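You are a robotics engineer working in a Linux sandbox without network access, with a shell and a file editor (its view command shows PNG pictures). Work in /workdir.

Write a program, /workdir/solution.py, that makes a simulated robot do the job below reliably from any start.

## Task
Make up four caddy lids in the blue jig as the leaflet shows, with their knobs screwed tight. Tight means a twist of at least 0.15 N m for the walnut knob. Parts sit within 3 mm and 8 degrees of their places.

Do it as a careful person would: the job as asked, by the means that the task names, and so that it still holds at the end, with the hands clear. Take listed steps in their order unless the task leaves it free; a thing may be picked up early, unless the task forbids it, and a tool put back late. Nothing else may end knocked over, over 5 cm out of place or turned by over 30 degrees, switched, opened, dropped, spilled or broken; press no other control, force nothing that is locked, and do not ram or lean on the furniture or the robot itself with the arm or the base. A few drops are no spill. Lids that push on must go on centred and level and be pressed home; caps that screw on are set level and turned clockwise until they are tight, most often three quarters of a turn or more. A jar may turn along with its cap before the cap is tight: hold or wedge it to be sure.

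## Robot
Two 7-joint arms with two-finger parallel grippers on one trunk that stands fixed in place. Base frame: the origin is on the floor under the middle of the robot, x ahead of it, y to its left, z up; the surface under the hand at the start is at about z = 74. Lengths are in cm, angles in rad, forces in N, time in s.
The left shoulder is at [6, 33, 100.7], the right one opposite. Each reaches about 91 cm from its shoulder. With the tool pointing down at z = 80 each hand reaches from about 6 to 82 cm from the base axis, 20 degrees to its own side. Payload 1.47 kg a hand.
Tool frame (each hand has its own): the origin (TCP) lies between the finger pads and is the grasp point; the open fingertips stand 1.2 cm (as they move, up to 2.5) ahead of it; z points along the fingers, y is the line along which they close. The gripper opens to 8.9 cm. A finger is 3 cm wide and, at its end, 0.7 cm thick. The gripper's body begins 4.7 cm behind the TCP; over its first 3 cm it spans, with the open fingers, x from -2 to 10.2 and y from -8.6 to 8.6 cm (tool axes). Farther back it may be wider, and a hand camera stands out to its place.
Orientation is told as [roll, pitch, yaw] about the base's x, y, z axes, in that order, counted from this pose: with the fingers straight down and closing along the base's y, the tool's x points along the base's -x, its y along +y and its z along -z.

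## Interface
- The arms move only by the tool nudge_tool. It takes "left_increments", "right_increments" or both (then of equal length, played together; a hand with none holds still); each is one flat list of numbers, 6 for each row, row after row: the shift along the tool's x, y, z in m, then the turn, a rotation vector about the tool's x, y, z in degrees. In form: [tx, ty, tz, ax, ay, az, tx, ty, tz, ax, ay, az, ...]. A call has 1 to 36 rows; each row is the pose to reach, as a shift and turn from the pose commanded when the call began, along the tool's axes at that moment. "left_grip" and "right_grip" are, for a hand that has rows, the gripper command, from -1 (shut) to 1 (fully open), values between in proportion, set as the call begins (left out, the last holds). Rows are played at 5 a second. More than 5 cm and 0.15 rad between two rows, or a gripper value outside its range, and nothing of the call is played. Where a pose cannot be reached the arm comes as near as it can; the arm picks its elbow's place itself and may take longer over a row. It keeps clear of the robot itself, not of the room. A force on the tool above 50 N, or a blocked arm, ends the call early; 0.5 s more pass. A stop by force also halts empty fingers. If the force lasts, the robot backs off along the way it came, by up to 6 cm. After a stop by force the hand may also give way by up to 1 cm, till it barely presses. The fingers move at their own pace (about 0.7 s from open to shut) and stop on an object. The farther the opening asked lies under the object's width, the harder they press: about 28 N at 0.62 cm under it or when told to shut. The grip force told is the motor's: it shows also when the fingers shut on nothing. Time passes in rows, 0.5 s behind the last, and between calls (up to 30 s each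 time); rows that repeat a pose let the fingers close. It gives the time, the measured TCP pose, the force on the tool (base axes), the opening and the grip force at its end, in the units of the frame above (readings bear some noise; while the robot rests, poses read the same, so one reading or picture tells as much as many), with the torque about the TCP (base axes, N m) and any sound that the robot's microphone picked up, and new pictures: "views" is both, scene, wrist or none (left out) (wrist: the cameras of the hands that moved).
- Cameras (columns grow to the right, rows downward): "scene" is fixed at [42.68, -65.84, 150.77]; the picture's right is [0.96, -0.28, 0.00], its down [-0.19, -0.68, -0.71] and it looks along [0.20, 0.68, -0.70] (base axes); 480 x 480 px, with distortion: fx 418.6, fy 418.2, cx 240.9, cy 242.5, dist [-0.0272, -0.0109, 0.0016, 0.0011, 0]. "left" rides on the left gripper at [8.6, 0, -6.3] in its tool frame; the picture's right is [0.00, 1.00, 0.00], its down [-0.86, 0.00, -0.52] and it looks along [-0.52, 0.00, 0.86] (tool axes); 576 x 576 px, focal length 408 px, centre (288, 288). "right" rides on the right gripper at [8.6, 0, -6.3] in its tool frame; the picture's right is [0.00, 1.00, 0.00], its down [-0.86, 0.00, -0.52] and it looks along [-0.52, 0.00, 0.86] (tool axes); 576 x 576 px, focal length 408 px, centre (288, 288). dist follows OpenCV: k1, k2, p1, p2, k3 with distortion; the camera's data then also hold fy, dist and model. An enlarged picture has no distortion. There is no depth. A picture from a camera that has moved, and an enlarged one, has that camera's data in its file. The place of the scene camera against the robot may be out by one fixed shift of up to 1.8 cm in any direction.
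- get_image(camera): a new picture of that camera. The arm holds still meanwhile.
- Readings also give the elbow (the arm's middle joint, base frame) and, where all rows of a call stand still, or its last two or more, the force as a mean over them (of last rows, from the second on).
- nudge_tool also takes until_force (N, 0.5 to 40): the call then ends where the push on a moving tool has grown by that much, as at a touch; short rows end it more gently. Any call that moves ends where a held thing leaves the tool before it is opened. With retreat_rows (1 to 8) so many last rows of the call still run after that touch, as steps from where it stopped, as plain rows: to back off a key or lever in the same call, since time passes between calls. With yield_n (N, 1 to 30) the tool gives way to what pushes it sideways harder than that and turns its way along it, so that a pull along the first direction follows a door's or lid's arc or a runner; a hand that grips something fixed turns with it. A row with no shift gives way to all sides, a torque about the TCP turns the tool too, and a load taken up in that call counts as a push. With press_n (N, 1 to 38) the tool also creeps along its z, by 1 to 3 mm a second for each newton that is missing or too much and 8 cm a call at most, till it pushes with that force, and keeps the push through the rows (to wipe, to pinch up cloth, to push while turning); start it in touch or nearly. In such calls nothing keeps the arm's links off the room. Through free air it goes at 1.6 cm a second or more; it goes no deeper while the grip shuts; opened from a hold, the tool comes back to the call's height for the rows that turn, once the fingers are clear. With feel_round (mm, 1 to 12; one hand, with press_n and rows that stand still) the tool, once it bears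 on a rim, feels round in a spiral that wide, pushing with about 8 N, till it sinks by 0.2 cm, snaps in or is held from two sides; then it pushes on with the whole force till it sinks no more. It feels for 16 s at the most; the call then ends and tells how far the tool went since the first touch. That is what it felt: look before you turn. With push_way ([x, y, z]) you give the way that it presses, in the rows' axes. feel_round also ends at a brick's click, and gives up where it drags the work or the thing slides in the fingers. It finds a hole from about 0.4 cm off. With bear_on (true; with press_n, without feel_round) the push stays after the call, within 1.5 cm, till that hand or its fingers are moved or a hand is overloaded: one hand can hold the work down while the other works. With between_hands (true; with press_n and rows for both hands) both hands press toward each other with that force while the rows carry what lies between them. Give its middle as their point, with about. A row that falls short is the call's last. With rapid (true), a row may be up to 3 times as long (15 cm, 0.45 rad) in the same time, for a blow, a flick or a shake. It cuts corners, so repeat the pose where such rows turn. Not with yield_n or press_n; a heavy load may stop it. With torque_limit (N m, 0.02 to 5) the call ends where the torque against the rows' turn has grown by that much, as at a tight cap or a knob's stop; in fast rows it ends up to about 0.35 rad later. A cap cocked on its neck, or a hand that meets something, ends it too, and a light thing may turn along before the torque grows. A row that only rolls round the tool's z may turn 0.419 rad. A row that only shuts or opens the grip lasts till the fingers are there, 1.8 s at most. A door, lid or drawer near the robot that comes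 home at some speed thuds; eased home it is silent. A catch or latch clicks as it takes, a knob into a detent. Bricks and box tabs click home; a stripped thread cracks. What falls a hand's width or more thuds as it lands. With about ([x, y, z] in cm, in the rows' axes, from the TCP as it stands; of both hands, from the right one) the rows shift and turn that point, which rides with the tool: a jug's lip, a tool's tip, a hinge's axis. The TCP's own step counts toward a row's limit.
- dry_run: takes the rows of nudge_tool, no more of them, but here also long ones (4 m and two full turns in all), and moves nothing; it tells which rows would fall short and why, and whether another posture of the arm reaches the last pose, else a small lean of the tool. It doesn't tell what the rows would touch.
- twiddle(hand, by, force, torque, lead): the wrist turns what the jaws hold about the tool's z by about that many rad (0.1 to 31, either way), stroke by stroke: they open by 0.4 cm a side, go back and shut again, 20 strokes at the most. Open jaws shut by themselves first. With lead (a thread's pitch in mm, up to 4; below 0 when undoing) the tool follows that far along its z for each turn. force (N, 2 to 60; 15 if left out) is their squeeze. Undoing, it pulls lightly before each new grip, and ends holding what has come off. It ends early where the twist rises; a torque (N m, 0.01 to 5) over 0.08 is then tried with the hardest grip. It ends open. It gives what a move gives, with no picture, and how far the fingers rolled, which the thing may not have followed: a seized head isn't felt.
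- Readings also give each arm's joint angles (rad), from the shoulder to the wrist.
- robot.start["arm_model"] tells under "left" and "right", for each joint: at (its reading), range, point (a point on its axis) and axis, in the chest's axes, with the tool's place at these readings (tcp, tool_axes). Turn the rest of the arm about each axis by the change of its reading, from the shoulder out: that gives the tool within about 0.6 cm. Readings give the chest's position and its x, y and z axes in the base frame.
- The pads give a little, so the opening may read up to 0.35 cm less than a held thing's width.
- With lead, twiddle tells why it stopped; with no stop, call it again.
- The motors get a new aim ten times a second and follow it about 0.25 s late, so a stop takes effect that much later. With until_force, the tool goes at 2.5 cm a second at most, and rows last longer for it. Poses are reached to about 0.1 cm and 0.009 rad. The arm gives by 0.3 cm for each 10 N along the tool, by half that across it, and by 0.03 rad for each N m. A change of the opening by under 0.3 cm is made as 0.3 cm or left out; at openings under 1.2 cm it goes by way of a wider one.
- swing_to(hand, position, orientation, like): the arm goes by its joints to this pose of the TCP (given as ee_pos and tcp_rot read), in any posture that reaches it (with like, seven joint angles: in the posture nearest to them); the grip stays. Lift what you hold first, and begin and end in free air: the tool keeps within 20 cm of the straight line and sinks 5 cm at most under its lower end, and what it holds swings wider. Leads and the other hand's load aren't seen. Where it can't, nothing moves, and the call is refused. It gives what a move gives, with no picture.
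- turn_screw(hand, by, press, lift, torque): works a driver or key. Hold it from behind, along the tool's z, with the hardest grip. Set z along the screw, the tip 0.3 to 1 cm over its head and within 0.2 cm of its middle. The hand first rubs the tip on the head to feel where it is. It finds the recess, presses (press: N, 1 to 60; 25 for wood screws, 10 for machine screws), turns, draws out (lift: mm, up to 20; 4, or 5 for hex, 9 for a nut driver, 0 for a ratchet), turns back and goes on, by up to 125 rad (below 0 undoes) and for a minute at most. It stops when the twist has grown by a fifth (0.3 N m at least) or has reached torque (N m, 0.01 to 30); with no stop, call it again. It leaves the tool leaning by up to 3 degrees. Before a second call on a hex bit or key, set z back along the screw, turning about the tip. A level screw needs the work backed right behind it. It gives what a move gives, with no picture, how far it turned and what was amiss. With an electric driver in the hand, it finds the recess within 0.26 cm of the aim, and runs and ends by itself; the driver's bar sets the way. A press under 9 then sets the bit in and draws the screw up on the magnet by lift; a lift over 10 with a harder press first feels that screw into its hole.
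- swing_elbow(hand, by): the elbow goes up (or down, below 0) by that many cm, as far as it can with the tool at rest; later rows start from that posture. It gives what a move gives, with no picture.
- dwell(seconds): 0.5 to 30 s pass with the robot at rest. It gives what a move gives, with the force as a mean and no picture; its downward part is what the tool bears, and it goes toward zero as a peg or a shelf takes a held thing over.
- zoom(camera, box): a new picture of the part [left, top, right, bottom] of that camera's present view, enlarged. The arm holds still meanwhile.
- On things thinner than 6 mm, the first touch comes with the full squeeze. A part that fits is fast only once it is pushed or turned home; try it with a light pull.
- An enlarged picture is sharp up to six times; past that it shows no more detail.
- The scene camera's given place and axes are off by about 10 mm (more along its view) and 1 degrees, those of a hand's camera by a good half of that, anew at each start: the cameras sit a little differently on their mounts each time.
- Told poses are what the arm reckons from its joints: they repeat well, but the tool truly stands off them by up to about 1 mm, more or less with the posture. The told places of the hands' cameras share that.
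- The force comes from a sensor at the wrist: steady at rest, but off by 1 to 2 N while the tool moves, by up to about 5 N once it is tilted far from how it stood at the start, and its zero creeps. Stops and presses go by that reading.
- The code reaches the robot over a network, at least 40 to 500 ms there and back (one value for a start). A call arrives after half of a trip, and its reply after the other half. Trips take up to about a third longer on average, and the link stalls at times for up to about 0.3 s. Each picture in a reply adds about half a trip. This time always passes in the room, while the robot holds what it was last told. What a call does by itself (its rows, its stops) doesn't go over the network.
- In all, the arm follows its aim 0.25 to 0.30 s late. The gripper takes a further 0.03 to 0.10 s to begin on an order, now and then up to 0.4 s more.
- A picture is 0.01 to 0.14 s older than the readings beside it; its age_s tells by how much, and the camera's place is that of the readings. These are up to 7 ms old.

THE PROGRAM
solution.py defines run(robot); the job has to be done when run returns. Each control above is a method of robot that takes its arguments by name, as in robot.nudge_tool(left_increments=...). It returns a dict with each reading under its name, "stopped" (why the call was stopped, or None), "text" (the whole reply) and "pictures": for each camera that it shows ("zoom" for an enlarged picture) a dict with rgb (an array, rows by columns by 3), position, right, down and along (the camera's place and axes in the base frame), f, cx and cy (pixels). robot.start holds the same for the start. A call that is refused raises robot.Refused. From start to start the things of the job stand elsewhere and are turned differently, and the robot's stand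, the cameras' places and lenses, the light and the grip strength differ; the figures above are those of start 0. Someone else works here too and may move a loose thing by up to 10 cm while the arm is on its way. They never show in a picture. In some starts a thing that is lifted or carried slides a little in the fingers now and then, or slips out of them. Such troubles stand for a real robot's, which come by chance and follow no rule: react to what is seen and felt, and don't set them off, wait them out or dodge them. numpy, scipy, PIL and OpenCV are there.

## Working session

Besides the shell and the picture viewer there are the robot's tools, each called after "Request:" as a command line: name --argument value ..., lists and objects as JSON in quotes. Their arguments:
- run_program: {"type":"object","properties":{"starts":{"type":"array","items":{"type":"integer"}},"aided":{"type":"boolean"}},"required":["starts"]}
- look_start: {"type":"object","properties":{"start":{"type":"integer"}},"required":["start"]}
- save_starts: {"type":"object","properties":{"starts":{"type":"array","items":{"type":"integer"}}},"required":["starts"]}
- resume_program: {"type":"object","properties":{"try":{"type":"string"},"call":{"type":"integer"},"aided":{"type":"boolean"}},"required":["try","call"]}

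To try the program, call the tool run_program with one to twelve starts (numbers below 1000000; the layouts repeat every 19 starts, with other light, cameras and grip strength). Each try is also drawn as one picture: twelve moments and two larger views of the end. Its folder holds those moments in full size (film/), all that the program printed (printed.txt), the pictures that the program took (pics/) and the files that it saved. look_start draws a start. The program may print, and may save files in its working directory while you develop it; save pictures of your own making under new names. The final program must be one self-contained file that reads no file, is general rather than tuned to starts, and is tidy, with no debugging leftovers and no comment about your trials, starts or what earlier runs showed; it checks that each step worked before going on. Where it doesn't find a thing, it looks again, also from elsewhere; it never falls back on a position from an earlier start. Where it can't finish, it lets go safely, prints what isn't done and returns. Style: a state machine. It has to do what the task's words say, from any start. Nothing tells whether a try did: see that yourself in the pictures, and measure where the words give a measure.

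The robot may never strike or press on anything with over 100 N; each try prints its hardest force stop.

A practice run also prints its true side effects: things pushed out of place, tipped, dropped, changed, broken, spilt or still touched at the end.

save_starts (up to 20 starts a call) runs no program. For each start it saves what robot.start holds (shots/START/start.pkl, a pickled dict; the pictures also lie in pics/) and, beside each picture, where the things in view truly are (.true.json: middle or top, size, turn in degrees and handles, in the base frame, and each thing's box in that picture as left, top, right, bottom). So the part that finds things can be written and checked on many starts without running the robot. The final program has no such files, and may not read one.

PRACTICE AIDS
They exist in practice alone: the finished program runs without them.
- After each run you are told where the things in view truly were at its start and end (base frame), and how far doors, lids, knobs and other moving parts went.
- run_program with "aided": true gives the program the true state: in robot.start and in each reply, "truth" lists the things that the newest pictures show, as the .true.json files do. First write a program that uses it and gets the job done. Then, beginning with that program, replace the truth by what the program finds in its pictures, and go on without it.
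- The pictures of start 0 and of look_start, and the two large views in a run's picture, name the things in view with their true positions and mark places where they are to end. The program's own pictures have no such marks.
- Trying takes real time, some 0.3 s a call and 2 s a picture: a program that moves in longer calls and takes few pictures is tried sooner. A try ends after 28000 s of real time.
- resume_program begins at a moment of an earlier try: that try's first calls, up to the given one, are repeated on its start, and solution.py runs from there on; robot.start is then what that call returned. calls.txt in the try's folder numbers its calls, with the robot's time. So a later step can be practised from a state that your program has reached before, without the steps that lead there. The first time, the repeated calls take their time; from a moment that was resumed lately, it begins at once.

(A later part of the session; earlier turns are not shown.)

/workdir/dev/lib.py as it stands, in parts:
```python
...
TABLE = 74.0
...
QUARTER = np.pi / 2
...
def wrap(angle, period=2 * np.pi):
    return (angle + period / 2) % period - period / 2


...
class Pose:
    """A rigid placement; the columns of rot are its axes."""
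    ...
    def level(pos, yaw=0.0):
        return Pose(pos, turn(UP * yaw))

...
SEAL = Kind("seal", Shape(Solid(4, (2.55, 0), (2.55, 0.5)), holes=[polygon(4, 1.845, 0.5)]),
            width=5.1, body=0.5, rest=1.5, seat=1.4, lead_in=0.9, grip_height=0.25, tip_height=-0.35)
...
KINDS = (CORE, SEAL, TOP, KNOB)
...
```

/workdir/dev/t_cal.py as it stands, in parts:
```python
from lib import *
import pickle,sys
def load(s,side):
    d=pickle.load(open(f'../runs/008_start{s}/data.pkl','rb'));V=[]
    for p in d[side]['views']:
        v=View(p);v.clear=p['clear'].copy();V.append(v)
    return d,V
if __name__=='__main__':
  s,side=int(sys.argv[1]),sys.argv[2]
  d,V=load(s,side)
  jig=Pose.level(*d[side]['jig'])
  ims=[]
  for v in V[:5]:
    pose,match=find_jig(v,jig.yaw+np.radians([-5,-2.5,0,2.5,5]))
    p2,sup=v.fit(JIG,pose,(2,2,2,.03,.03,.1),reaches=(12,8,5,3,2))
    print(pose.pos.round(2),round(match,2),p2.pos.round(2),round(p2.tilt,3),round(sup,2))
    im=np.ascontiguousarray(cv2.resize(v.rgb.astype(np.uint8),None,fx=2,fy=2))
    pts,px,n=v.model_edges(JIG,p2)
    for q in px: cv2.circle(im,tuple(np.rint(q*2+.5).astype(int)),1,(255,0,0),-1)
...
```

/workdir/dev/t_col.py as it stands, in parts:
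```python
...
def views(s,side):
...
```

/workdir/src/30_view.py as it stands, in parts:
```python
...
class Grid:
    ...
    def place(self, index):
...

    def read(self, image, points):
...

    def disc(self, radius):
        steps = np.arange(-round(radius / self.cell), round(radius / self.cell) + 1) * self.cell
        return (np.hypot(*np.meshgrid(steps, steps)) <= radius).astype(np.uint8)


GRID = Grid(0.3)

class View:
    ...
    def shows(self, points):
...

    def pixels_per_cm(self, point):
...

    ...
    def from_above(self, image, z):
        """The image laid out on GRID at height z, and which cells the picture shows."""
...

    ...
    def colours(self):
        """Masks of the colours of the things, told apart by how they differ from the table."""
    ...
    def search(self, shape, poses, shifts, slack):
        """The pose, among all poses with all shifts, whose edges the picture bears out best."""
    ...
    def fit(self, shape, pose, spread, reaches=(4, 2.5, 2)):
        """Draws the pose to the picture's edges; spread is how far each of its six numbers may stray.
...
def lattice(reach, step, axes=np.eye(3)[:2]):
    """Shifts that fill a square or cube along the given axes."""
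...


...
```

View /workdir/tmp/a.png

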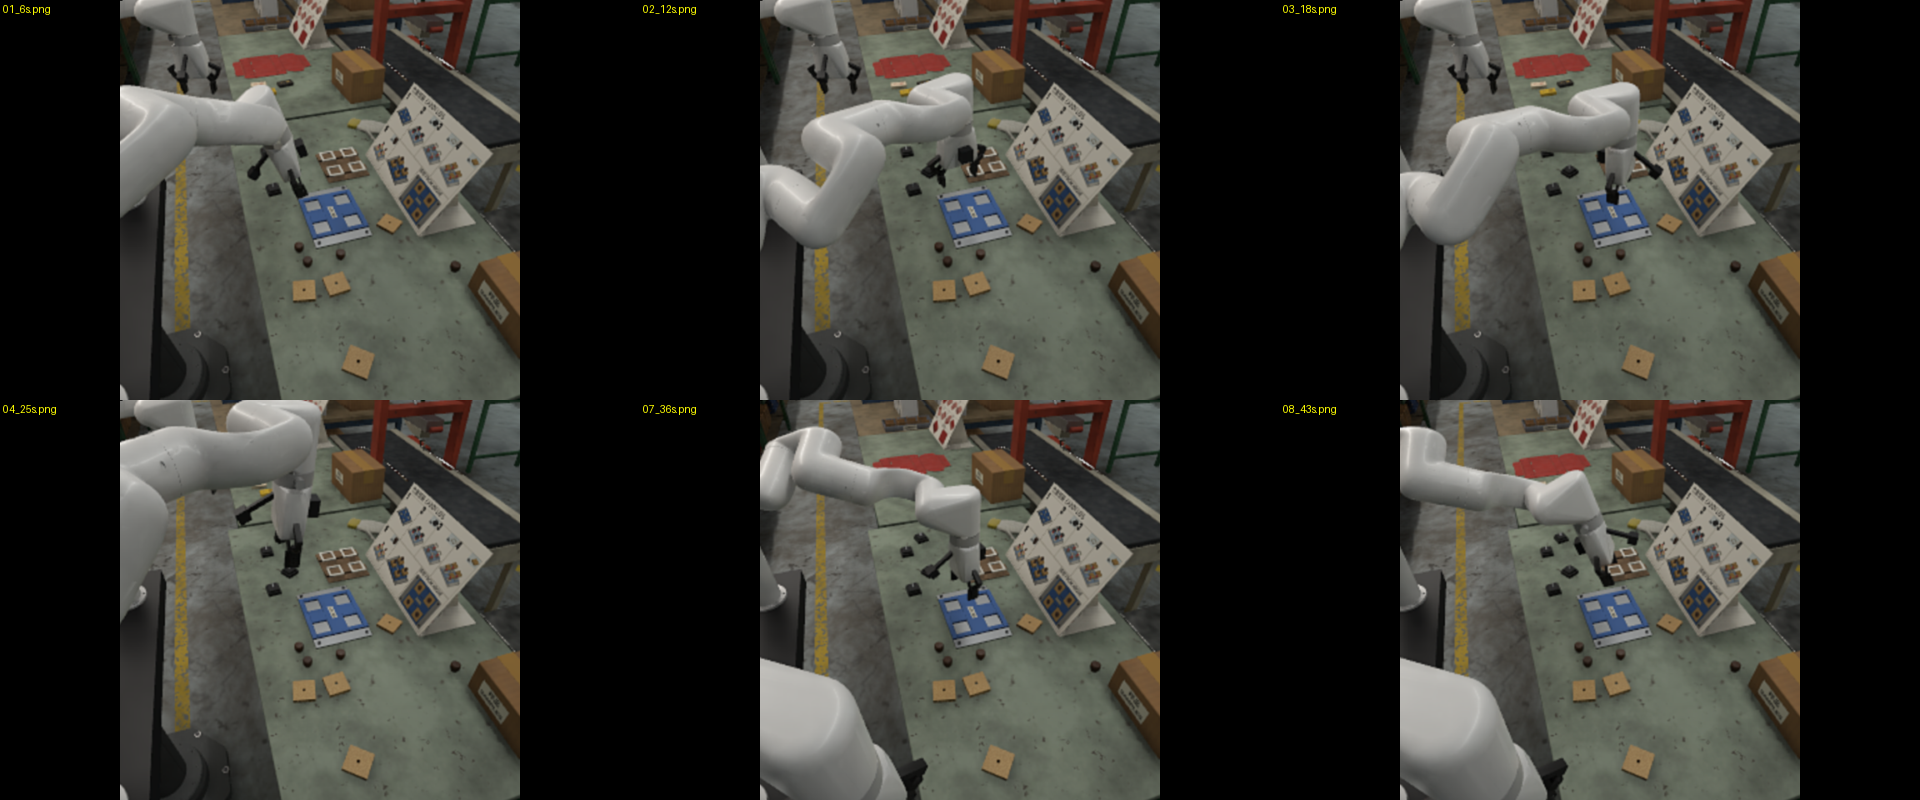

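```bash
cd /workdir; cat > src/35_find.py <<'EOF'


def pin_down(view, kind, rough, reach):
    """The pose of a level part that lies within reach of rough, at any turn, and the picture's support for it."""
    turns = np.radians(np.arange(0, 90, 6)) if kind.square else [0]
    pose = view.search(kind.shape, [Pose.level(rough, yaw) for yaw in turns], lattice(reach, 0.15), 0.12)
    return view.fit(kind.shape, pose, (0.5, 0.5, 0.08, 0.004, 0.004, 0.1 if kind.square else 1e-4))


def find_parts(view, kind, floor):
    """Poses of the parts of this kind that the picture shows standing at about the height floor."""
    colour, seen = view.from_above(view.colours[kind.name], floor + 0.7 * kind.body)
    colour, half = np.float32(colour & seen), kind.width / 2
    inside = GRID.disc(half + 0.3, 1.9) if kind is SEAL else GRID.disc(0.9 * half)
    outside = GRID.disc(1.4) if kind is SEAL else GRID.disc(1.5 * half + 1.6, 1.5 * half + 0.7)
    match = cv2.filter2D(colour, -1, inside / inside.sum() / (0.7 if kind is SEAL else 1))
    match -= 1.5 * cv2.filter2D(colour, -1, outside / outside.sum())
    found = []
    for _ in range(8):
        index = np.unravel_index(match.argmax(), match.shape)
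        if match[index] < 0.4:
            break
        cv2.circle(match, (int(index[1]), int(index[0])), round(1.6 * half / GRID.cell), 0, -1)
        pose, support = pin_down(view, kind, [*GRID.place(index), floor], 0.9)
        if view.shows(pose @ kind.shape.corners).mean() > 0.7:
            found.append((pose, support))
    return found
EOF
python - <<'EOF'
p='/workdir/src/30_view.py';s=open(p).read()
old=s[s.index('    def disc(self, radius):'):s.index('GRID = Grid')]
s=s.replace(old,'''    def disc(self, radius, hole=0.0):
        steps = np.arange(-round(radius / self.cell), round(radius / self.cell) + 1) * self.cell
        distance = np.hypot(*np.meshgrid(steps, steps))
        return ((distance <= radius) & (distance >= hole)).astype(np.uint8)


''');open(p,'w').write(s)
EOF
cat src/[1-4]*.py > dev/lib.py; cd dev; cat > t_det.py <<'EOF'
from t_col import *
import time,json
np.set_printoptions(suppress=True,linewidth=200)
E={k.name:[] for k in KINDS}
for s in (0,5,12,7,16,9):
    T=[]
    for f in ('scene','left','right'):
        import glob
        for g in glob.glob(f'../shots/{s}/pics/*{f}.true.json'):
            j=json.load(open(g));T+= j if isinstance(j,list) else j['things']
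    got={}
    for side in ('left','right'):
        d,V,jig=views(s,side)
        for i,v in enumerate(V):
            t=time.time()
            for k in KINDS:
                for p,sup in find_parts(v,k,TABLE+k.rest):
                    c=[t for t in T if k.name in t['name']]
                    t0=min(c,key=lambda t:np.hypot(*(p.pos[:2]-t['centre'][:2])))
                    e=p.pos[:2]-t0['centre'][:2]
                    if np.hypot(*e)>1.5: print('  false',s,side,i,k.name,p.pos.round(1),round(sup,2))
                    else:
                        ey=np.degrees(wrap(p.yaw-np.radians(t0['yaw']),QUARTER))*k.square
                        E[k.name].append([*e,p.pos[2]-TABLE-k.rest,ey,sup])
                        if sup<.6 or np.hypot(*e)>.4 or abs(ey)>3: print('  weak',s,side,i,k.name,p.pos.round(1),e.round(2),round(ey,1),round(sup,2),round(v.pixels_per_cm(p.pos)))
                        if i>=5 and sup>.5: got.setdefault(k.name,set()).add(tuple(t0['centre']))
    print(s,{k:len(v) for k,v in got.items()})
for k,e in E.items(): print(k,len(e),np.mean(e,0).round(2),np.std(e,0).round(2))
EOF
time OMP_NUM_THREADS=1 python t_det.py
```

```text
  false 0 left 0 seal [109.4  35.7  75.4] 0.66
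  false 0 left 0 seal [96.3 13.2 75.5] 0.4
  false 0 left 0 seal [90.9  3.9 75.5] 0.49
  false 0 left 0 seal [95.7 28.5 75.5] 0.51
  false 0 left 0 seal [85.5 21.7 75.5] 0.4
  false 0 left 0 seal [85.5 15.2 75.5] 0.33
  false 0 left 0 top [107.2  16.2  74. ] 0.49
  false 0 left 0 top [113.3  24.5  74. ] 0.51
  false 0 left 0 knob [75.2 29.1 74. ] 0.55
  false 0 left 0 knob [114.8  24.8  74. ] 0.44
  false 0 left 0 knob [72.7 21.7 74. ] 0.47
  false 0 left 0 knob [94.4 -4.1 74. ] 0.47
  false 0 left 0 knob [111.9  22.4  73.9] 0.63
  false 0 left 0 knob [108.1  17.4  74. ] 0.66
  false 0 left 1 seal [86.1 13.8 75.5] 0.32
  false 0 left 1 seal [91.2  3.9 75.5] 0.4
  false 0 left 1 seal [83.7 20.9 75.5] 0.31
  false 0 left 1 seal [85.9  9.9 75.5] 0.19
  false 0 left 1 seal [71.  16.9 75.5] 0.21
  false 0 left 1 seal [62.1 14.6 75.5] 0.24
  false 0 left 1 seal [66.9 -0.1 75.5] 0.19
  false 0 left 1 knob [93.8  2.  74. ] 0.38
  weak 0 left 2 core [60.  30.3 74. ] [-0.23  0.38] 0.1 0.9 11
  false 0 left 2 seal [64.4 19.  75.5] 0.13
  false 0 left 2 seal [71.4 32.1 75.5] 0.2
  false 0 left 2 seal [59.8 31.  75.5] 0.43
  false 0 left 2 seal [73.1 14.5 75.5] 0.39
  false 0 left 2 seal [71.9 24.  75.5] 0.24
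  false 0 left 2 top [78.2 27.2 74. ] 0.51
  false 0 left 2 top [83.7 35.9 73.9] 0.54
  false 0 left 2 knob [75.4 21.7 74. ] 0.37
  false 0 left 2 knob [74.7 30.3 74. ] 0.61
  false 0 left 2 knob [82.6 30.4 74. ] 0.51
  false 0 left 2 knob [76.2 21.9 74. ] 0.55
  false 0 left 2 knob [72.4 21.9 74. ] 0.55
  false 0 left 2 knob [72.4 29.7 74. ] 0.49
  false 0 left 3 seal [62.9 14.6 75.5] 0.2
  false 0 left 3 seal [73.3 14.5 75.5] 0.22
  false 0 left 3 seal [71.2 17.2 75.5] 0.15
  false 0 left 3 seal [73.3 -2.4 75.5] 0.19
  false 0 left 3 seal [69.7  5.5 75.5] 0.21
  false 0 left 3 seal [65.2 19.5 75.5] 0.33
  false 0 left 3 seal [67.9 12.6 75.5] 0.33
  false 0 left 3 knob [73.4 21.9 74. ] 0.44
  false 0 left 4 core [63.5  1.5 74. ] 0.23
  false 0 left 4 core [42.4 -1.9 74. ] 0.41
  false 0 left 4 core [63.2 10.9 74.1] 0.41
  false 0 left 4 core [37.6 -4.3 74. ] 0.39
  false 0 left 4 seal [65.  15.4 75.5] 0.12
  false 0 left 4 seal [64.6 19.7 75.5] 0.15
  false 0 left 4 seal [73.8 14.9 75.5] 0.38
  false 0 left 5 core [39.7 35.8 74. ] 0.14
  false 0 left 5 core [39.8  7.3 74. ] 0.35
  false 0 left 5 core [39.8 -0.3 74. ] 0.2
  false 0 left 5 core [40.2 16.4 74. ] 0.27
  false 0 left 5 core [40.3 11.5 74. ] 0.28
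  weak 0 left 5 seal [82.7 33.9 75.5] [-0.37  0.2 ] -0.2 0.92 8
  weak 0 left 5 seal [82.7 24.9 75.5] [-0.4   0.22] 0.0 0.92 8
  weak 0 left 5 seal [74.8 25.  75.5] [-0.33  0.25] -0.1 0.89 9
  false 0 left 5 seal [98.9 28.3 75.5] 0.43
  false 0 left 5 seal [97.9 18.6 75.5] 0.52
  false 0 left 5 seal [94.1 26.2 75.5] 0.53
  false 0 left 5 seal [94.  11.9 75.5] 0.43
  false 0 left 5 knob [74.2 28.3 74. ] 0.39
  false 0 left 5 knob [104.7  14.6  74. ] 0.44
  false 0 left 5 knob [102.6   9.3  74. ] 0.51
  false 0 left 5 knob [100.1  16.7  74. ] 0.67
  false 0 left 5 knob [72.  22.3 74. ] 0.58
  false 0 left 6 core [40.5 36.6 74. ] 0.21
  false 0 left 6 core [40.3 54.9 74. ] 0.1
  false 0 left 6 core [39.8 41.7 74. ] 0.1
  false 0 left 6 core [40.4 50.  74. ] 0.11
  false 0 left 6 seal [63.3 15.4 75.5] 0.42
  false 0 left 6 seal [93.6 47.6 75.5] 0.33
  false 0 left 6 seal [82.9 29.5 75.5] 0.45
  false 0 left 6 seal [97.8 43.6 75.5] 0.44
  false 0 left 6 top [93.1 53.6 74. ] 0.44
  false 0 left 6 knob [110.7  46.6  74. ] 0.38
  false 0 left 6 knob [79.5 35.8 74. ] 0.52
  false 0 left 6 knob [74.2 28.7 74. ] 0.31
  false 0 left 6 knob [70.9 22.8 74. ] 0.46
  false 0 left 6 knob [83.7 28.7 74. ] 0.31
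  false 0 left 6 knob [79.7 23.6 74. ] 0.43
  false 0 left 6 knob [83.2 25.  74. ] 0.49
  false 0 right 0 core [114.1  25.6  74. ] 0.22
  false 0 right 0 core [108.  24.  74.] 0.26
  false 0 right 0 core [112.1  25.2  74. ] 0.15
  false 0 right 0 core [104.2  23.2  74. ] 0.25
  false 0 right 0 core [100.2  22.8  74. ] 0.19
  false 0 right 0 core [115.2 -14.3  74. ] 0.28
  false 0 right 0 seal [96.2 12.  75.5] 0.39
  false 0 right 0 seal [91.   3.7 75.5] 0.55
  false 0 right 0 seal [115.5 -15.4  75.5] 0.43
  false 0 right 0 seal [87.3  6.5 75.5] 0.41
  false 0 right 0 seal [111.3   8.1  75.5] 0.52
  false 0 right 0 seal [90.2 -6.5 75.5] 0.55
  weak 0 right 0 knob [64.5 -9.7 74. ] [-0.6   0.44] -0.0 0.63 16
  false 0 right 0 knob [113.7  20.9  74. ] 0.44
  false 0 right 0 knob [75.9 24.9 74. ] 0.32
  false 0 right 0 knob [94.7  1.3 74. ] 0.46
  false 0 right 0 knob [94.6 -4.9 74. ] 0.51
  false 0 right 0 knob [109.   15.2  74. ] 0.54
  false 0 right 0 knob [72.  21.7 74. ] 0.56
  false 0 right 0 knob [107.6  13.8  74. ] 0.53
  false 0 right 1 core [86.4 16.8 74. ] 0.27
  false 0 right 1 seal [71.  -5.  75.5] 0.17
  false 0 right 1 seal [66.5 -0.1 75.5] 0.18
  false 0 right 1 seal [63.4 14.6 75.5] 0.24
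  false 0 right 1 seal [91.2  3.6 75.5] 0.42
  false 0 right 1 seal [64.8 -4.9 75.5] 0.0
  false 0 right 1 seal [67.7 12.5 75.5] 0.25
  false 0 right 1 seal [62.  -1.9 75.5] 0.28
  false 0 right 1 knob [74.7 21.7 74. ] 0.31
  false 0 right 1 knob [93.9  1.5 74. ] 0.55
  false 0 right 2 seal [72.9 -1.9 75.5] 0.28
  false 0 right 2 seal [63.7 -2.  75.5] 0.25
  false 0 right 2 seal [67.3 12.5 75.5] 0.12
  false 0 right 2 seal [72.9 14.8 75.5] 0.36
  false 0 right 2 seal [68.  10.6 75.5] 0.31
  false 0 right 2 seal [65.8 -4.9 75.5] 0.25
  false 0 right 2 seal [70.  -4.9 75.5] 0.16
  false 0 right 3 seal [69.  12.2 75.5] 0.19
  false 0 right 3 seal [65.6 19.5 75.5] 0.17
  false 0 right 3 seal [63.  14.4 75.5] 0.32
  false 0 right 3 seal [70.  19.1 75.5] 0.0
  false 0 right 3 seal [73.5 -2.6 75.5] 0.26
  false 0 right 3 seal [67.9 11.1 75.5] 0.37
  false 0 right 3 seal [69.   2.  75.5] 0.21
  false 0 right 3 seal [69.5  7.  75.5] 0.16
  false 0 right 3 knob [75.9 21.6 74. ] 0.35
  false 0 right 3 knob [73.5 21.7 74. ] 0.46
  false 0 right 4 core [42.   5.7 74. ] 0.21
  false 0 right 4 seal [63.  14.  75.5] 0.42
  false 0 right 4 seal [72.3 14.  75.5] 0.22
  false 0 right 4 seal [63.  -2.7 75.5] 0.42
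  false 0 right 4 seal [70.8 -2.8 75.5] 0.25
  false 0 right 4 seal [65.3 16.  75.5] 0.21
  false 0 right 4 seal [67.8  1.5 75.5] 0.29
  false 0 right 4 seal [64.3 -7.6 75.5] 0.2
  false 0 right 5 core [39.9 19.5 74. ] 0.15
  false 0 right 5 core [39.9  4.  74. ] 0.23
  false 0 right 5 core [40.4 -4.4 74. ] 0.25
  false 0 right 5 core [ 40.4 -12.9  74. ] 0.17
  false 0 right 5 core [103.3  -8.9  74. ] 0.32
  false 0 right 5 seal [94.3 12.5 75.5] 0.37
  false 0 right 5 seal [63.3 14.6 75.5] 0.32
  false 0 right 5 seal [66.8 -0.6 75.5] 0.17
  false 0 right 5 seal [102.4  14.1  75.5] 0.45
  false 0 right 5 seal [98.7  9.2 75.5] 0.47
  false 0 right 5 seal [65.4 -7.3 75.5] 0.23
  false 0 right 5 seal [72.3 -0.6 75.5] 0.22
  false 0 right 5 knob [104.5  18.6  74. ] 0.75
  false 0 right 5 knob [103.   12.9  74. ] 0.59
  false 0 right 5 knob [72.3 21.9 74. ] 0.7
  false 0 right 5 knob [97.9 14.1 74. ] 0.69
  false 0 right 6 core [ 39.9 -44.4  74. ] 0.13
  false 0 right 6 core [ 40.  -36.1  74. ] 0.12
  false 0 right 6 core [ 40.5 -25.1  74. ] 0.15
  false 0 right 6 core [ 39.9 -31.   74. ] 0.13
  false 0 right 6 seal [63.4 -3.1 75.5] 0.4
  false 0 right 6 seal [71.9 -3.2 75.5] 0.35
  false 0 right 6 seal [61.8 -6.  75.5] 0.29
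  false 0 right 6 seal [66.6 -7.9 75.5] 0.28
0 {'core': 4, 'seal': 4, 'knob': 4, 'top': 4}
  false 5 left 0 core [111.9 -14.4  74. ] 0.27
  false 5 left 0 core [116.2 -37.3  74.1] 0.47
  false 5 left 0 core [79.  -1.9 74. ] 0.36
  false 5 left 0 core [108.2 -34.2  73.9] 0.25
  false 5 left 0 core [104.6 -13.8  74. ] 0.24
  false 5 left 0 core [102.7 -32.   74. ] 0.29
  false 5 left 0 core [107.6 -13.9  74. ] 0.26
  false 5 left 0 seal [42.4  4.3 75.5] 0.19
  false 5 left 0 knob [109.9  -3.2  74.1] 0.67
  false 5 left 0 knob [109.6  -3.2  74.1] 0.67
  false 5 left 0 knob [96.   5.9 74. ] 0.37
  false 5 left 0 knob [103.  -27.3  73.9] 0.24
  false 5 left 0 knob [91.2  0.5 74. ] 0.48
  false 5 left 0 knob [53.3 13.3 74. ] 0.38
  false 5 left 0 knob [112.1   3.9  74. ] 0.57
  false 5 left 1 seal [56.2  1.4 75.5] 0.15
  false 5 left 1 seal [ 42.3 -12.4  75.5] 0.25
  false 5 left 1 seal [48.4  4.  75.5] 0.17
  false 5 left 1 seal [ 50.8 -12.1  75.5] 0.16
  false 5 left 1 seal [42.5  4.8 75.5] 0.24
  false 5 left 1 seal [47.1 -8.3 75.5] 0.23
  false 5 left 1 seal [49.8 -4.2 75.5] 0.25
  false 5 left 2 seal [52.7  4.  75.5] 0.25
  false 5 left 2 seal [ 47.1 -10.7  75.5] 0.15
  false 5 left 2 seal [ 52.9 -12.9  75.5] 0.37
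  false 5 left 2 seal [51.1 21.7 75.5] 0.44
  false 5 left 2 seal [47.1  3.5 75.5] 0.19
  false 5 left 2 seal [45.7 -3.7 75.5] 0.23
  false 5 left 2 knob [48.7 13.2 74. ] 0.59
  false 5 left 2 knob [59.3 21.2 74. ] 0.47
  false 5 left 2 knob [50.5 22.1 74. ] 0.38
  false 5 left 2 knob [51.5 13.4 74. ] 0.38
  false 5 left 2 knob [56.2 12.5 74. ] 0.52
  false 5 left 2 knob [49.7 23.  74. ] 0.39
  false 5 left 2 knob [59.4 12.5 74. ] 0.52
  false 5 left 2 knob [58.8 17.4 74. ] 0.55
  false 5 left 3 seal [ 53.7 -17.5  75.5] 0.0
  false 5 left 3 seal [53.   4.6 75.5] 0.36
  false 5 left 3 seal [ 53.2 -13.1  75.5] 0.28
  false 5 left 3 seal [ 48.  -15.1  75.5] 0.12
  false 5 left 3 seal [ 47.9 -10.7  75.5] 0.3
  false 5 left 3 seal [50.3 -3.6 75.5] 0.28
  false 5 left 3 seal [51.9  6.8 75.5] 0.0
  false 5 left 3 seal [57.  -8.8 75.5] 0.27
  false 5 left 4 core [43.6 -8.5 74. ] 0.23
  false 5 left 4 core [43.4  5.2 74. ] 0.17
  false 5 left 4 core [22.6 -2.7 74. ] 0.14
  false 5 left 4 seal [57.   1.7 75.5] 0.0
  false 5 left 4 seal [ 53.9 -11.9  75.5] 0.41
  false 5 left 4 seal [57.4 -9.4 75.5] 0.13
  false 5 left 5 core [ 20.  -11.3  74. ] 0.11
  false 5 left 5 core [20.5 -5.4 74. ] 0.18
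  false 5 left 5 core [20.6 20.6 74. ] 0.13
  false 5 left 5 seal [42.6  4.8 75.5] 0.3
  false 5 left 5 seal [ 41.8 -12.2  75.5] 0.33
  false 5 left 5 seal [52.6  4.7 75.5] 0.28
  false 5 left 5 seal [ 52.  -10.4  75.5] 0.21
  false 5 left 5 knob [55.6 26.9 74. ] 0.5
  false 5 left 5 knob [81.7  2.7 74. ] 0.66
  false 5 left 5 knob [47.9 27.6 74. ] 0.55
  false 5 left 5 knob [46.9 14.3 74. ] 0.51
  false 5 left 5 knob [58.9 12.1 74. ] 0.46
  false 5 left 5 knob [83.3 -4.  74. ] 0.58
  false 5 left 5 knob [58.6 21.9 74. ] 0.34
  false 5 left 6 core [17.8 43.8 74. ] 0.33
  false 5 left 6 core [20.7 34.1 74. ] 0.12
  false 5 left 6 core [20.5 39.4 74. ] 0.15
  false 5 left 6 seal [52.7  5.3 75.5] 0.44
  false 5 left 6 seal [43.3  5.3 75.5] 0.37
  false 5 left 6 seal [58.9 19.8 75.5] 0.32
  false 5 left 6 top [73.4 43.2 74. ] 0.44
  false 5 left 6 knob [58.7 15.9 74. ] 0.52
  false 5 left 6 knob [47.9 28.6 74. ] 0.48
  false 5 left 6 knob [56.3 27.8 74. ] 0.54
  false 5 left 6 knob [55.  14.8 74. ] 0.48
  false 5 left 6 knob [46.4 15.  74. ] 0.41
  false 5 left 6 knob [58.4 18.8 74. ] 0.4
  false 5 left 6 knob [48.3 20.7 74. ] 0.25
  false 5 left 6 knob [50.6 16.8 74. ] 0.4
  false 5 right 0 core [111.6 -32.8  74.1] 0.39
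  false 5 right 0 core [113.7 -33.6  73.9] 0.4
  false 5 right 0 core [113.2 -12.9  73.9] 0.47
  false 5 right 0 core [111.4 -12.5  74.1] 0.33
  false 5 right 0 core [104.6 -11.7  74. ] 0.3
  false 5 right 0 core [73.  -9.5 74. ] 0.49
  false 5 right 0 core [78.8 -1.5 74. ] 0.41
  false 5 right 0 knob [47.7 13.8 74. ] 0.38
  false 5 right 0 knob [106.8  -1.3  74.1] 0.59
  false 5 right 0 knob [105.1  -1.2  74. ] 0.54
  false 5 right 0 knob [115.    6.7  74.1] 0.64
  false 5 right 0 knob [98.6  8.2 74.1] 0.49
  false 5 right 0 knob [90.   1.7 74. ] 0.53
  false 5 right 0 knob [105.3 -26.1  74.1] 0.58
  false 5 right 0 knob [94.1  6.7 74. ] 0.51
  false 5 right 1 seal [ 52.1 -15.1  75.5] 0.17
  false 5 right 1 seal [43.5  4.7 75.5] 0.23
  false 5 right 1 seal [ 46.6 -10.2  75.5] 0.15
  false 5 right 1 seal [48.6  4.1 75.5] 0.0
  false 5 right 1 seal [ 52.  -12.   75.5] 0.26
  false 5 right 1 seal [49.7  9.  75.5] 0.16
  false 5 right 1 knob [ 74.9 -17.9  74. ] 0.45
  false 5 right 1 knob [ 74.9 -11.1  74. ] 0.46
  false 5 right 2 seal [ 53.1 -12.1  75.5] 0.39
  false 5 right 2 seal [48.3  2.5 75.5] 0.16
  false 5 right 2 seal [ 44.9 -12.1  75.5] 0.18
  false 5 right 2 seal [ 57.6 -29.1  75.5] 0.0
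  false 5 right 2 seal [ 53.1 -14.6  75.5] 0.21
  false 5 right 2 seal [42.8  4.8 75.5] 0.34
  false 5 right 2 seal [48.1 -8.1 75.5] 0.32
  false 5 right 3 seal [ 52.1 -12.7  75.5] 0.31
  false 5 right 3 seal [53.5  4.7 75.5] 0.27
  false 5 right 3 seal [ 53.2 -17.4  75.5] 0.0
  false 5 right 3 seal [48.6  0.3 75.5] 0.24
  false 5 right 3 seal [48.5 -8.3 75.5] 0.24
  false 5 right 3 seal [52.   9.2 75.5] 0.18
  false 5 right 3 seal [ 48.9 -15.1  75.5] 0.0
  false 5 right 3 seal [57.  -9.7 75.5] 0.21
  false 5 right 3 knob [51.4 13.5 74. ] 0.42
  false 5 right 3 knob [53.9 13.3 74. ] 0.35
  false 5 right 4 core [43.3 -8.8 74. ] 0.29
  false 5 right 4 core [ 43.1 -13.   74. ] 0.22
  false 5 right 4 core [22.5 -1.5 74. ] 0.16
  false 5 right 4 seal [ 53.9 -12.7  75.5] 0.43
  false 5 right 4 knob [52.3 13.4 74. ] 0.45
  false 5 right 5 core [ 19.8 -34.9  74. ] 0.21
  false 5 right 5 core [ 19.8 -23.8  74. ] 0.13
  false 5 right 5 core [19.9  2.  74. ] 0.16
  false 5 right 5 core [ 19.8 -31.6  74. ] 0.18
  false 5 right 5 core [ 19.8 -27.3  74. ] 0.15
  false 5 right 5 seal [ 41.8 -12.8  75.5] 0.49
  false 5 right 5 seal [41.9  4.1 75.5] 0.35
  false 5 right 5 seal [ 48.1 -10.7  75.5] 0.28
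  false 5 right 5 seal [51.3  4.2 75.5] 0.16
  false 5 right 5 seal [ 44.8 -17.4  75.5] 0.15
  false 5 right 5 seal [ 52.7 -12.8  75.5] 0.37
  false 5 right 5 knob [50.7 17.1 74. ] 0.42
  false 5 right 5 knob [86.4  4.7 74. ] 0.6
  false 5 right 5 knob [47.4 13.8 74. ] 0.53
  false 5 right 5 knob [53.9 13.2 74. ] 0.56
  false 5 right 6 core [ 20.2 -34.5  74. ] 0.13
  false 5 right 6 core [ 19.9 -54.5  74. ] 0.1
  false 5 right 6 core [ 55.8 -69.3  74. ] 0.29
  false 5 right 6 core [ 72.4 -19.   74. ] 0.53
  false 5 right 6 core [ 20.5 -37.2  74. ] 0.1
  false 5 right 6 seal [ 41.9 -13.2  75.5] 0.47
  false 5 right 6 seal [ 41.8 -16.   75.5] 0.24
  false 5 right 6 seal [ 46.9 -17.9  75.5] 0.19
  false 5 right 6 seal [ 52.1 -18.1  75.5] 0.12
5 {'core': 4, 'seal': 4, 'top': 4, 'knob': 4}
  false 12 left 0 core [115.8 -30.8  74.1] 0.43
  false 12 left 0 core [115.9 -50.   74.1] 0.43
  false 12 left 0 core [111.5 -29.6  74. ] 0.41
  false 12 left 0 core [104.2 -46.   74. ] 0.36
  false 12 left 0 core [109.8 -47.4  73.9] 0.35
  false 12 left 0 core [104.  -28.2  74. ] 0.37
  false 12 left 0 core [ 86.5 -16.6  74. ] 0.46
  false 12 left 0 seal [52.2 -7.5 75.5] 0.27
  false 12 left 0 knob [110.5 -19.3  74. ] 0.47
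  false 12 left 0 knob [ 95.2 -16.3  74. ] 0.55
  false 12 left 0 knob [100.5 -10.3  74. ] 0.59
  false 12 left 0 knob [111.2 -34.5  74. ] 0.54
  false 12 left 0 knob [104.8  -9.5  74.1] 0.52
  false 12 left 1 core [ 82.8 -24.2  74. ] 0.41
< truncated lines 328-626 >
...5.5] 0.28
  false 16 left 0 seal [110.7  27.3  75.5] 0.2
  false 16 left 0 seal [109.2  35.4  75.4] 0.37
  false 16 left 0 seal [103.7  22.9  75.5] 0.42
  false 16 left 0 seal [104.   33.9  75.5] 0.4
  false 16 left 0 knob [64.7 24.4 74. ] 0.53
  false 16 left 0 knob [68.4 27.5 74. ] 0.44
  false 16 left 0 knob [101.3   3.   74. ] 0.55
  false 16 left 0 knob [109.1  10.2  74. ] 0.47
  false 16 left 0 knob [114.    0.8  74. ] 0.39
  false 16 left 0 knob [95.9 19.4 74. ] 0.71
  false 16 left 0 knob [99.6 24.2 74. ] 0.49
  false 16 left 1 seal [89.7 16.5 75.5] 0.29
  false 16 left 1 seal [90.1  2.  75.5] 0.25
  false 16 left 1 seal [63.3 14.4 75.5] 0.2
  false 16 left 1 seal [62.1 -2.2 75.5] 0.31
  false 16 left 1 seal [67.9 -0.4 75.5] 0.24
  false 16 left 1 seal [65.2  6.7 75.5] 0.22
  false 16 left 1 seal [82.9  3.1 75.5] 0.16
  false 16 left 1 knob [70.4 23.2 74. ] 0.56
  false 16 left 2 seal [73.2 14.1 75.5] 0.27
  false 16 left 2 seal [62.9 -3.  75.5] 0.41
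  false 16 left 2 seal [68.9 -0.6 75.5] 0.19
  false 16 left 2 seal [69.6 31.3 75.5] 0.43
  false 16 left 2 knob [65.5 24.4 74. ] 0.55
  false 16 left 2 knob [76.8 30.4 74. ] 0.51
  false 16 left 2 knob [68.1 32.5 74. ] 0.5
  false 16 left 2 knob [67.2 23.8 74. ] 0.37
  false 16 left 2 knob [67.6 27.9 74. ] 0.55
  false 16 left 2 knob [69.7 22.9 74. ] 0.44
  false 16 left 2 knob [73.6 22.4 74. ] 0.56
  false 16 left 2 knob [78.3 30.  74. ] 0.46
  false 16 left 3 seal [62.8 14.4 75.5] 0.22
  false 16 left 3 seal [73.2 14.6 75.5] 0.27
  false 16 left 3 seal [73.4 -2.9 75.5] 0.3
  false 16 left 3 seal [68.4  1.3 75.5] 0.26
  false 16 left 3 seal [68.4 10.3 75.5] 0.19
  false 16 left 3 seal [68.7 19.  75.5] 0.17
  false 16 left 3 seal [72.6 -5.5 75.5] 0.0
  false 16 left 3 knob [71. 23. 74.] 0.33
  false 16 left 4 core [63.2  1.2 74. ] 0.32
  false 16 left 4 core [41.4 -4.  74. ] 0.33
  false 16 left 4 seal [72.4 12.7 75.5] 0.38
  false 16 left 4 seal [81.7  8.3 75.5] 0.11
  false 16 left 5 core [39.9 -5.5 74. ] 0.17
  false 16 left 5 core [39.7 38.2 74. ] 0.16
  false 16 left 5 core [39.8 -1.2 74. ] 0.16
  false 16 left 5 core [39.8  4.3 74. ] 0.15
  false 16 left 5 core [39.7 16.6 74. ] 0.24
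  false 16 left 5 seal [104.1  22.4  75.5] 0.31
  false 16 left 5 seal [61.8 -2.4 75.5] 0.36
  false 16 left 5 seal [90.5 20.8 75.5] 0.43
  false 16 left 5 seal [102.3  14.3  75.5] 0.21
  false 16 left 5 knob [104.5  12.6  74. ] 0.57
  false 16 left 5 knob [98.5  3.1 74. ] 0.51
  false 16 left 5 knob [96.1 -1.2 74. ] 0.56
  false 16 left 5 knob [71.  23.2 74. ] 0.52
  false 16 left 5 knob [78. 34. 74.] 0.45
  false 16 left 5 knob [74.2 36.1 74. ] 0.39
  false 16 left 6 core [40.4 36.3 74. ] 0.14
  false 16 left 6 core [40.4 59.4 74. ] 0.17
  false 16 left 6 core [40.4 54.8 74. ] 0.09
  false 16 left 6 core [40.5 47.6 74. ] 0.07
  false 16 left 6 seal [63.1 19.9 75.5] 0.17
  false 16 left 6 seal [69.  31.5 75.5] 0.36
  false 16 left 6 seal [94.4 48.7 75.5] 0.35
  false 16 left 6 top [93.5 53.5 74. ] 0.46
  false 16 left 6 knob [75.8 28.3 74. ] 0.31
  false 16 left 6 knob [75.1 37.2 74. ] 0.47
  false 16 left 6 knob [76.2 25.  74. ] 0.43
  false 16 left 6 knob [67.2 39.2 74. ] 0.45
  false 16 left 6 knob [72.2 24.8 74. ] 0.42
  false 16 left 6 knob [64.  25.4 74. ] 0.46
  false 16 right 0 core [113.2 -12.6  74.1] 0.39
  false 16 right 0 core [86.7 -6.4 74. ] 0.51
  false 16 right 0 seal [89.6 16.9 75.5] 0.35
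  false 16 right 0 seal [105.6  18.7  75.5] 0.31
  false 16 right 0 seal [90.3  0.3 75.5] 0.24
  false 16 right 0 seal [110.   21.1  75.5] 0.2
  false 16 right 0 seal [103.1  20.5  75.5] 0.43
  false 16 right 0 seal [111.4  -3.3  75.5] 0.43
  false 16 right 0 seal [99.2 17.4 75.5] 0.51
  false 16 right 0 knob [115.5  -3.6  74. ] 0.36
  false 16 right 0 knob [100.    0.7  74. ] 0.59
  false 16 right 0 knob [66.6 24.1 74. ] 0.5
  false 16 right 0 knob [106.5   6.5  74. ] 0.45
  false 16 right 0 knob [95.8 18.3 74. ] 0.68
  false 16 right 0 knob [89.  -8.9 74. ] 0.43
  false 16 right 1 seal [89.4 16.7 75.5] 0.25
  false 16 right 1 seal [69.9 -4.9 75.5] 0.0
  false 16 right 1 seal [90.   1.9 75.5] 0.41
  false 16 right 1 seal [66.8 -0.2 75.5] 0.25
  false 16 right 1 seal [66.6 12.1 75.5] 0.18
  false 16 right 1 seal [92.7 15.2 75.5] 0.44
  false 16 right 1 seal [82.5  3.4 75.5] 0.17
  false 16 right 1 knob [94. 18. 74.] 0.68
  false 16 right 1 knob [74.1 22.2 74. ] 0.32
  false 16 right 2 seal [62.9 -2.1 75.5] 0.34
  false 16 right 2 seal [72.9 -1.9 75.5] 0.35
  false 16 right 2 seal [67.3 12.6 75.5] 0.15
  false 16 right 2 seal [72.9 15.  75.5] 0.24
  false 16 right 2 seal [65.5  5.9 75.5] 0.18
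  false 16 right 2 seal [68.   1.3 75.5] 0.21
  false 16 right 2 seal [72.4 -4.9 75.5] 0.15
  false 16 right 2 seal [63.  -5.  75.5] 0.16
  false 16 right 3 seal [62.9 14.7 75.5] 0.21
  false 16 right 3 seal [68.4 12.4 75.5] 0.13
  false 16 right 3 seal [73.2 -2.6 75.5] 0.25
  false 16 right 3 seal [70.  19.2 75.5] 0.2
  false 16 right 3 seal [77.8 14.2 75.5] 0.15
  false 16 right 3 seal [65.6 19.5 75.5] 0.17
  false 16 right 3 seal [68.4  1.5 75.5] 0.18
  false 16 right 3 seal [66.2  6.8 75.5] 0.33
  false 16 right 3 knob [66.8 24.1 74. ] 0.37
  false 16 right 3 knob [68.6 23.8 74. ] 0.35
  false 16 right 4 core [42.3  6.3 74. ] 0.23
  false 16 right 4 core [41.7 10.9 74. ] 0.26
  false 16 right 4 seal [72.6 14.2 75.5] 0.37
  false 16 right 4 seal [63.3 14.1 75.5] 0.36
  false 16 right 4 seal [62.9 -2.7 75.5] 0.34
  false 16 right 4 seal [69.  -0.7 75.5] 0.18
  false 16 right 4 seal [66.  18.6 75.5] 0.14
  false 16 right 4 seal [72.2 16.9 75.5] 0.2
  false 16 right 4 seal [66.3  6.1 75.5] 0.24
  false 16 right 4 knob [69.6 23.4 74. ] 0.5
  false 16 right 5 core [ 40.3 -27.   74. ] 0.2
  false 16 right 5 core [40.3 17.8 74. ] 0.05
  false 16 right 5 core [39.8  4.7 74. ] 0.23
  false 16 right 5 core [39.8 -9.7 74. ] 0.2
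  false 16 right 5 core [39.8  6.6 74. ] 0.22
  false 16 right 5 core [ 98.8 -20.7  74. ] 0.43
  false 16 right 5 core [97.9 -5.2 74. ] 0.37
  false 16 right 5 seal [103.4  17.8  75.5] 0.25
  false 16 right 5 seal [88.9  2.4 75.5] 0.29
  false 16 right 5 seal [98.4  7.6 75.5] 0.39
  false 16 right 5 seal [61.9 14.3 75.5] 0.32
  false 16 right 5 seal [104.8  -5.   75.5] 0.54
  false 16 right 5 seal [96.2  2.5 75.5] 0.39
  false 16 right 5 seal [99.6 -5.9 75.5] 0.35
  false 16 right 5 knob [104.6  18.5  74. ] 0.57
  false 16 right 5 knob [64.8 24.7 74. ] 0.53
  false 16 right 5 knob [70.8 23.1 74. ] 0.42
  false 16 right 5 knob [98.7  7.3 74. ] 0.54
  false 16 right 6 core [ 70.7 -64.4  74. ] 0.14
  false 16 right 6 core [ 39.8 -27.7  74. ] 0.17
  false 16 right 6 core [ 91.7 -58.8  74. ] 0.4
  false 16 right 6 core [ 39.8 -45.9  74. ] 0.12
  false 16 right 6 core [ 97.4 -63.1  74. ] 0.33
  false 16 right 6 core [ 40.5 -24.6  74. ] 0.23
  false 16 right 6 seal [62.8 -3.5 75.5] 0.41
  false 16 right 6 seal [72.4 -3.5 75.5] 0.36
  false 16 right 6 seal [69.3 -8.3 75.5] 0.12
  false 16 right 6 seal [63.1 -8.2 75.5] 0.16
  false 16 right 6 seal [ 97.2 -22.   75.5] 0.0
16 {'core': 4, 'seal': 4, 'knob': 4, 'top': 4}
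  false 9 left 0 core [113.9 -48.7  74. ] 0.41
  false 9 left 0 core [115.4 -33.8  73.9] 0.37
  false 9 left 0 core [109.3 -13.4  74. ] 0.24
  false 9 left 0 core [114.9 -13.1  73.9] 0.35
  false 9 left 0 core [111.  -32.3  74. ] 0.33
  false 9 left 0 core [105.7 -13.   74. ] 0.24
  false 9 left 0 core [101.4 -12.7  74. ] 0.37
  false 9 left 0 core [102.4 -29.7  74. ] 0.3
  false 9 left 0 seal [111.6  -1.7  75.4] 0.57
  false 9 left 0 seal [82.4 -3.5 75.5] 0.28
  false 9 left 0 seal [107.9  -3.8  75.5] 0.56
  false 9 left 0 seal [72.6  0.6 75.5] 0.34
  false 9 left 0 knob [50.   6.7 74. ] 0.44
  false 9 left 0 knob [112.9  -2.7  74.1] 0.61
  false 9 left 0 knob [111.4 -18.2  74.1] 0.71
  false 9 left 0 knob [94.  -1.6 74. ] 0.52
  false 9 left 0 knob [102.8   5.9  74. ] 0.55
  weak 9 left 0 knob [ 62.2 -35.3  74. ] [-0.57  0.32] -0.0 0.69 11
  false 9 left 0 knob [61.3  7.8 74. ] 0.53
  false 9 left 1 seal [ 56.4 -20.2  75.5] 0.0
  false 9 left 1 seal [ 51.6 -15.2  75.5] 0.17
  false 9 left 1 seal [51.9 -2.7 75.5] 0.22
  false 9 left 1 seal [56.2 -0.8 75.5] 0.17
  false 9 left 1 seal [73.8 -3.8 75.5] 0.16
  false 9 left 1 seal [ 55.8 -17.2  75.5] 0.0
  false 9 left 1 knob [59.1  5.2 74. ] 0.33
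  false 9 left 2 seal [58.1 -0.6 75.5] 0.48
  false 9 left 2 seal [ 53.  -15.3  75.5] 0.27
  false 9 left 2 seal [ 57.3 -22.6  75.5] 0.0
  false 9 left 2 seal [50.4 -1.  75.5] 0.17
  false 9 left 2 knob [50.9  6.  74. ] 0.54
  false 9 left 2 knob [52.6 15.5 74. ] 0.51
  false 9 left 2 knob [63.  12.9 74. ] 0.53
  false 9 left 2 knob [53.9  5.6 74. ] 0.44
  false 9 left 2 knob [53.9 18.5 74. ] 0.51
  false 9 left 2 knob [58.5  5.3 74. ] 0.5
  false 9 left 2 knob [55.2 14.3 74. ] 0.47
  false 9 left 3 seal [58.5 -0.7 75.5] 0.27
  false 9 left 3 seal [ 58.3 -17.7  75.5] 0.16
  false 9 left 3 seal [49.1 -0.2 75.5] 0.28
  false 9 left 3 seal [ 53.4 -13.6  75.5] 0.18
  false 9 left 3 seal [53.4 -4.6 75.5] 0.24
  false 9 left 3 seal [ 57.3 -20.5  75.5] 0.0
  false 9 left 3 seal [54.6  1.9 75.5] 0.24
  false 9 left 3 seal [58.1 -9.  75.5] 0.43
  false 9 left 3 knob [51.2  6.6 74. ] 0.51
  false 9 left 3 knob [61.8  4.7 74. ] 0.35
  false 9 left 4 core [ 48.4 -13.9  74. ] 0.29
  false 9 left 4 core [ 47.7 -17.6  74. ] 0.26
  false 9 left 4 core [27.7 -8.2 74. ] 0.2
  false 9 left 4 seal [60.4  4.7 75.5] 0.17
  false 9 left 4 seal [59.  -2.4 75.5] 0.28
  false 9 left 4 knob [51.5  5.8 74. ] 0.27
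  false 9 left 4 knob [56.8  5.6 74. ] 0.27
  false 9 left 4 knob [54.5  6.  74. ] 0.22
  false 9 left 5 core [25.1 21.5 74. ] 0.17
  false 9 left 5 core [ 24.8 -20.1  74. ] 0.17
  false 9 left 5 core [ 24.6 -13.6  74. ] 0.12
  false 9 left 5 core [ 89.5 -13.8  74. ] 0.38
  false 9 left 5 seal [ 47.  -17.6  75.5] 0.37
  false 9 left 5 seal [ 57.1 -15.4  75.5] 0.29
  false 9 left 5 seal [84.9 13.4 75.5] 0.37
  false 9 left 5 seal [51.8 -2.5 75.5] 0.19
  false 9 left 5 knob [58.5 19.3 74. ] 0.44
  false 9 left 5 knob [88.7 -5.5 74. ] 0.5
  false 9 left 5 knob [49.8  6.9 74. ] 0.5
  false 9 left 5 knob [90.2 -0.5 74. ] 0.6
  false 9 left 5 knob [56.4  5.9 74. ] 0.44
  false 9 left 5 knob [62.6 16.7 74. ] 0.53
  false 9 left 5 knob [ 88.9 -22.5  74. ] 0.44
  false 9 left 6 core [24.9 23.2 74. ] 0.36
  false 9 left 6 core [25.5 20.8 74. ] 0.31
  false 9 left 6 core [25.  28.6 74. ] 0.14
  false 9 left 6 seal [57.6 -1.7 75.5] 0.48
  false 9 left 6 seal [46.8  0.4 75.5] 0.48
  false 9 left 6 seal [86.6 32.7 75.5] 0.25
  false 9 left 6 top [78.6 38.2 74. ] 0.4
  false 9 left 6 knob [59.3 19.4 74. ] 0.44
  false 9 left 6 knob [51.1 21.5 74. ] 0.55
  false 9 left 6 knob [57.2  7.1 74. ] 0.4
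  false 9 left 6 knob [61.  8. 74.] 0.61
  false 9 left 6 knob [60.5 10.9 74. ] 0.39
  false 9 left 6 knob [48.7  7.9 74. ] 0.4
  false 9 right 0 core [115.8 -34.4  74. ] 0.32
  false 9 right 0 core [115.7 -14.1  74. ] 0.26
  false 9 right 0 core [106.1 -13.4  74. ] 0.21
  false 9 right 0 core [110.4 -13.9  74. ] 0.24
  false 9 right 0 core [102.7 -13.   74. ] 0.33
  false 9 right 0 core [ 78.1 -11.6  74. ] 0.45
  false 9 right 0 core [ 77.7 -23.6  74. ] 0.39
  false 9 right 0 seal [82.  -4.8 75.5] 0.32
  false 9 right 0 seal [112.2  -2.1  75.5] 0.56
  false 9 right 0 seal [108.8  -3.9  75.5] 0.61
  false 9 right 0 seal [115.1   6.8  75.5] 0.48
  false 9 right 0 seal [115.7 -34.8  75.5] 0.37
  false 9 right 0 seal [102.3  -4.8  75.5] 0.63
  false 9 right 0 knob [50.   6.7 74. ] 0.43
  false 9 right 0 knob [112.4  -2.9  74. ] 0.59
  false 9 right 0 knob [94.1 -1.9 74. ] 0.65
  false 9 right 0 knob [104.9   6.7  74.1] 0.49
  false 9 right 0 knob [111.9  -3.   74. ] 0.5
  false 9 right 0 knob [114.4  -3.   74. ] 0.64
  false 9 right 0 knob [107.2 -18.   73.9] 0.31
  false 9 right 1 seal [ 51.8 -15.3  75.5] 0.17
  false 9 right 1 seal [52.  -2.5 75.5] 0.16
  false 9 right 1 seal [ 57.1 -19.8  75.5] 0.23
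  false 9 right 1 seal [ 77.3 -11.4  75.5] 0.62
  false 9 right 1 seal [56.3 -1.  75.5] 0.13
  false 9 right 1 seal [53.4  2.  75.5] 0.22
  false 9 right 1 knob [59.1  5.1 74. ] 0.29
  false 9 right 2 seal [ 58.1 -20.   75.5] 0.16
  false 9 right 2 seal [ 58.  -17.   75.5] 0.24
  false 9 right 2 seal [58.2 -0.2 75.5] 0.4
  false 9 right 2 seal [ 54.  -28.   75.5] 0.0
  false 9 right 2 seal [ 53.  -20.   75.5] 0.18
  false 9 right 2 seal [ 57.9 -24.4  75.5] 0.0
  false 9 right 2 seal [ 60.7 -34.1  75.5] 0.33
  false 9 right 2 seal [52.5 -2.2 75.5] 0.15
  false 9 right 2 knob [60.8  5.2 74. ] 0.29
  false 9 right 3 seal [ 58.5 -17.4  75.5] 0.21
  false 9 right 3 seal [58.2 -0.7 75.5] 0.22
  false 9 right 3 seal [ 57.6 -20.3  75.5] 0.12
  false 9 right 3 seal [53.2 -2.5 75.5] 0.29
  false 9 right 3 seal [58.6  4.5 75.5] 0.28
  false 9 right 3 seal [ 53.7 -13.3  75.5] 0.29
  false 9 right 3 seal [55.5 -8.2 75.5] 0.21
  false 9 right 3 knob [51.1  6.5 74. ] 0.33
  false 9 right 3 knob [54.   6.2 74. ] 0.3
  false 9 right 4 core [27.7 -3.5 74. ] 0.2
  false 9 right 4 seal [48.5 -0.9 75.5] 0.33
  false 9 right 4 seal [ 59.  -17.7  75.5] 0.4
  false 9 right 4 seal [51.3 -8.8 75.5] 0.26
  false 9 right 4 seal [50.4  1.6 75.5] 0.33
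  false 9 right 4 knob [51.9  6.  74. ] 0.51
  false 9 right 4 knob [59.3  5.1 74. ] 0.38
  false 9 right 4 knob [51.7  6.4 74. ] 0.42
  false 9 right 4 knob [60.6  8.9 74. ] 0.53
  false 9 right 5 core [ 24.8 -40.   74. ] 0.16
  false 9 right 5 core [25.1 -0.2 74. ] 0.14
  false 9 right 5 core [ 24.9 -29.7  74. ] 0.13
  false 9 right 5 core [ 25.  -10.5  74. ] 0.25
  false 9 right 5 core [ 24.9 -36.7  74. ] 0.2
  false 9 right 5 core [25.  -6.8 74. ] 0.26
  false 9 right 5 core [ 24.9 -24.7  74. ] 0.12
  false 9 right 5 seal [79.8 -4.5 75.5] 0.28
  false 9 right 5 seal [47.1 -0.5 75.5] 0.27
  false 9 right 5 seal [ 46.9 -17.8  75.5] 0.48
  false 9 right 5 seal [88.5 -0.4 75.5] 0.41
  false 9 right 5 seal [ 56.1 -16.   75.5] 0.11
  false 9 right 5 seal [55.8 -1.  75.5] 0.15
  false 9 right 5 knob [89.2 -2.1 74. ] 0.58
  false 9 right 5 knob [53.5  9.6 74. ] 0.53
  false 9 right 5 knob [50.1  6.7 74. ] 0.67
  false 9 right 5 knob [86.4  4.7 74. ] 0.58
  false 9 right 6 core [ 37.7 -76.   74. ] 0.18
  false 9 right 6 core [ 43.1 -80.5  74. ] 0.11
  false 9 right 6 core [ 25.1 -58.8  74. ] 0.11
  false 9 right 6 core [ 57.8 -76.7  74. ] 0.27
  false 9 right 6 core [ 33.  -69.4  74. ] 0.12
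  false 9 right 6 core [ 25.7 -39.1  74. ] 0.18
  false 9 right 6 core [ 37.  -70.8  74. ] 0.11
  false 9 right 6 seal [ 46.8 -21.3  75.5] 0.11
  false 9 right 6 seal [ 52.1 -23.   75.5] 0.12
9 {'core': 4, 'seal': 4, 'top': 4, 'knob': 4}
core 68 [-0.06  0.08 -0.03 -0.02  0.86] [0.13 0.08 0.03 0.39 0.07]
seal 76 [-0.09  0.06  0.   -0.12  0.92] [0.14 0.12 0.01 0.36 0.06]
top 87 [-0.07  0.01 -0.03 -0.03  0.96] [0.1  0.11 0.02 0.3  0.06]
knob 113 [-0.05  0.05  0.    0.    0.82] [0.13 0.11 0.02 0.   0.08]/workdir/dev/lib.py:373: RuntimeWarning: invalid value encountered in sqrt
  merit = peaks * (slopes if shape.signed else np.sqrt(contrast))[:, 1:-1]

real	0m42.408s
user	0m41.371s
sys	0m0.594s
```

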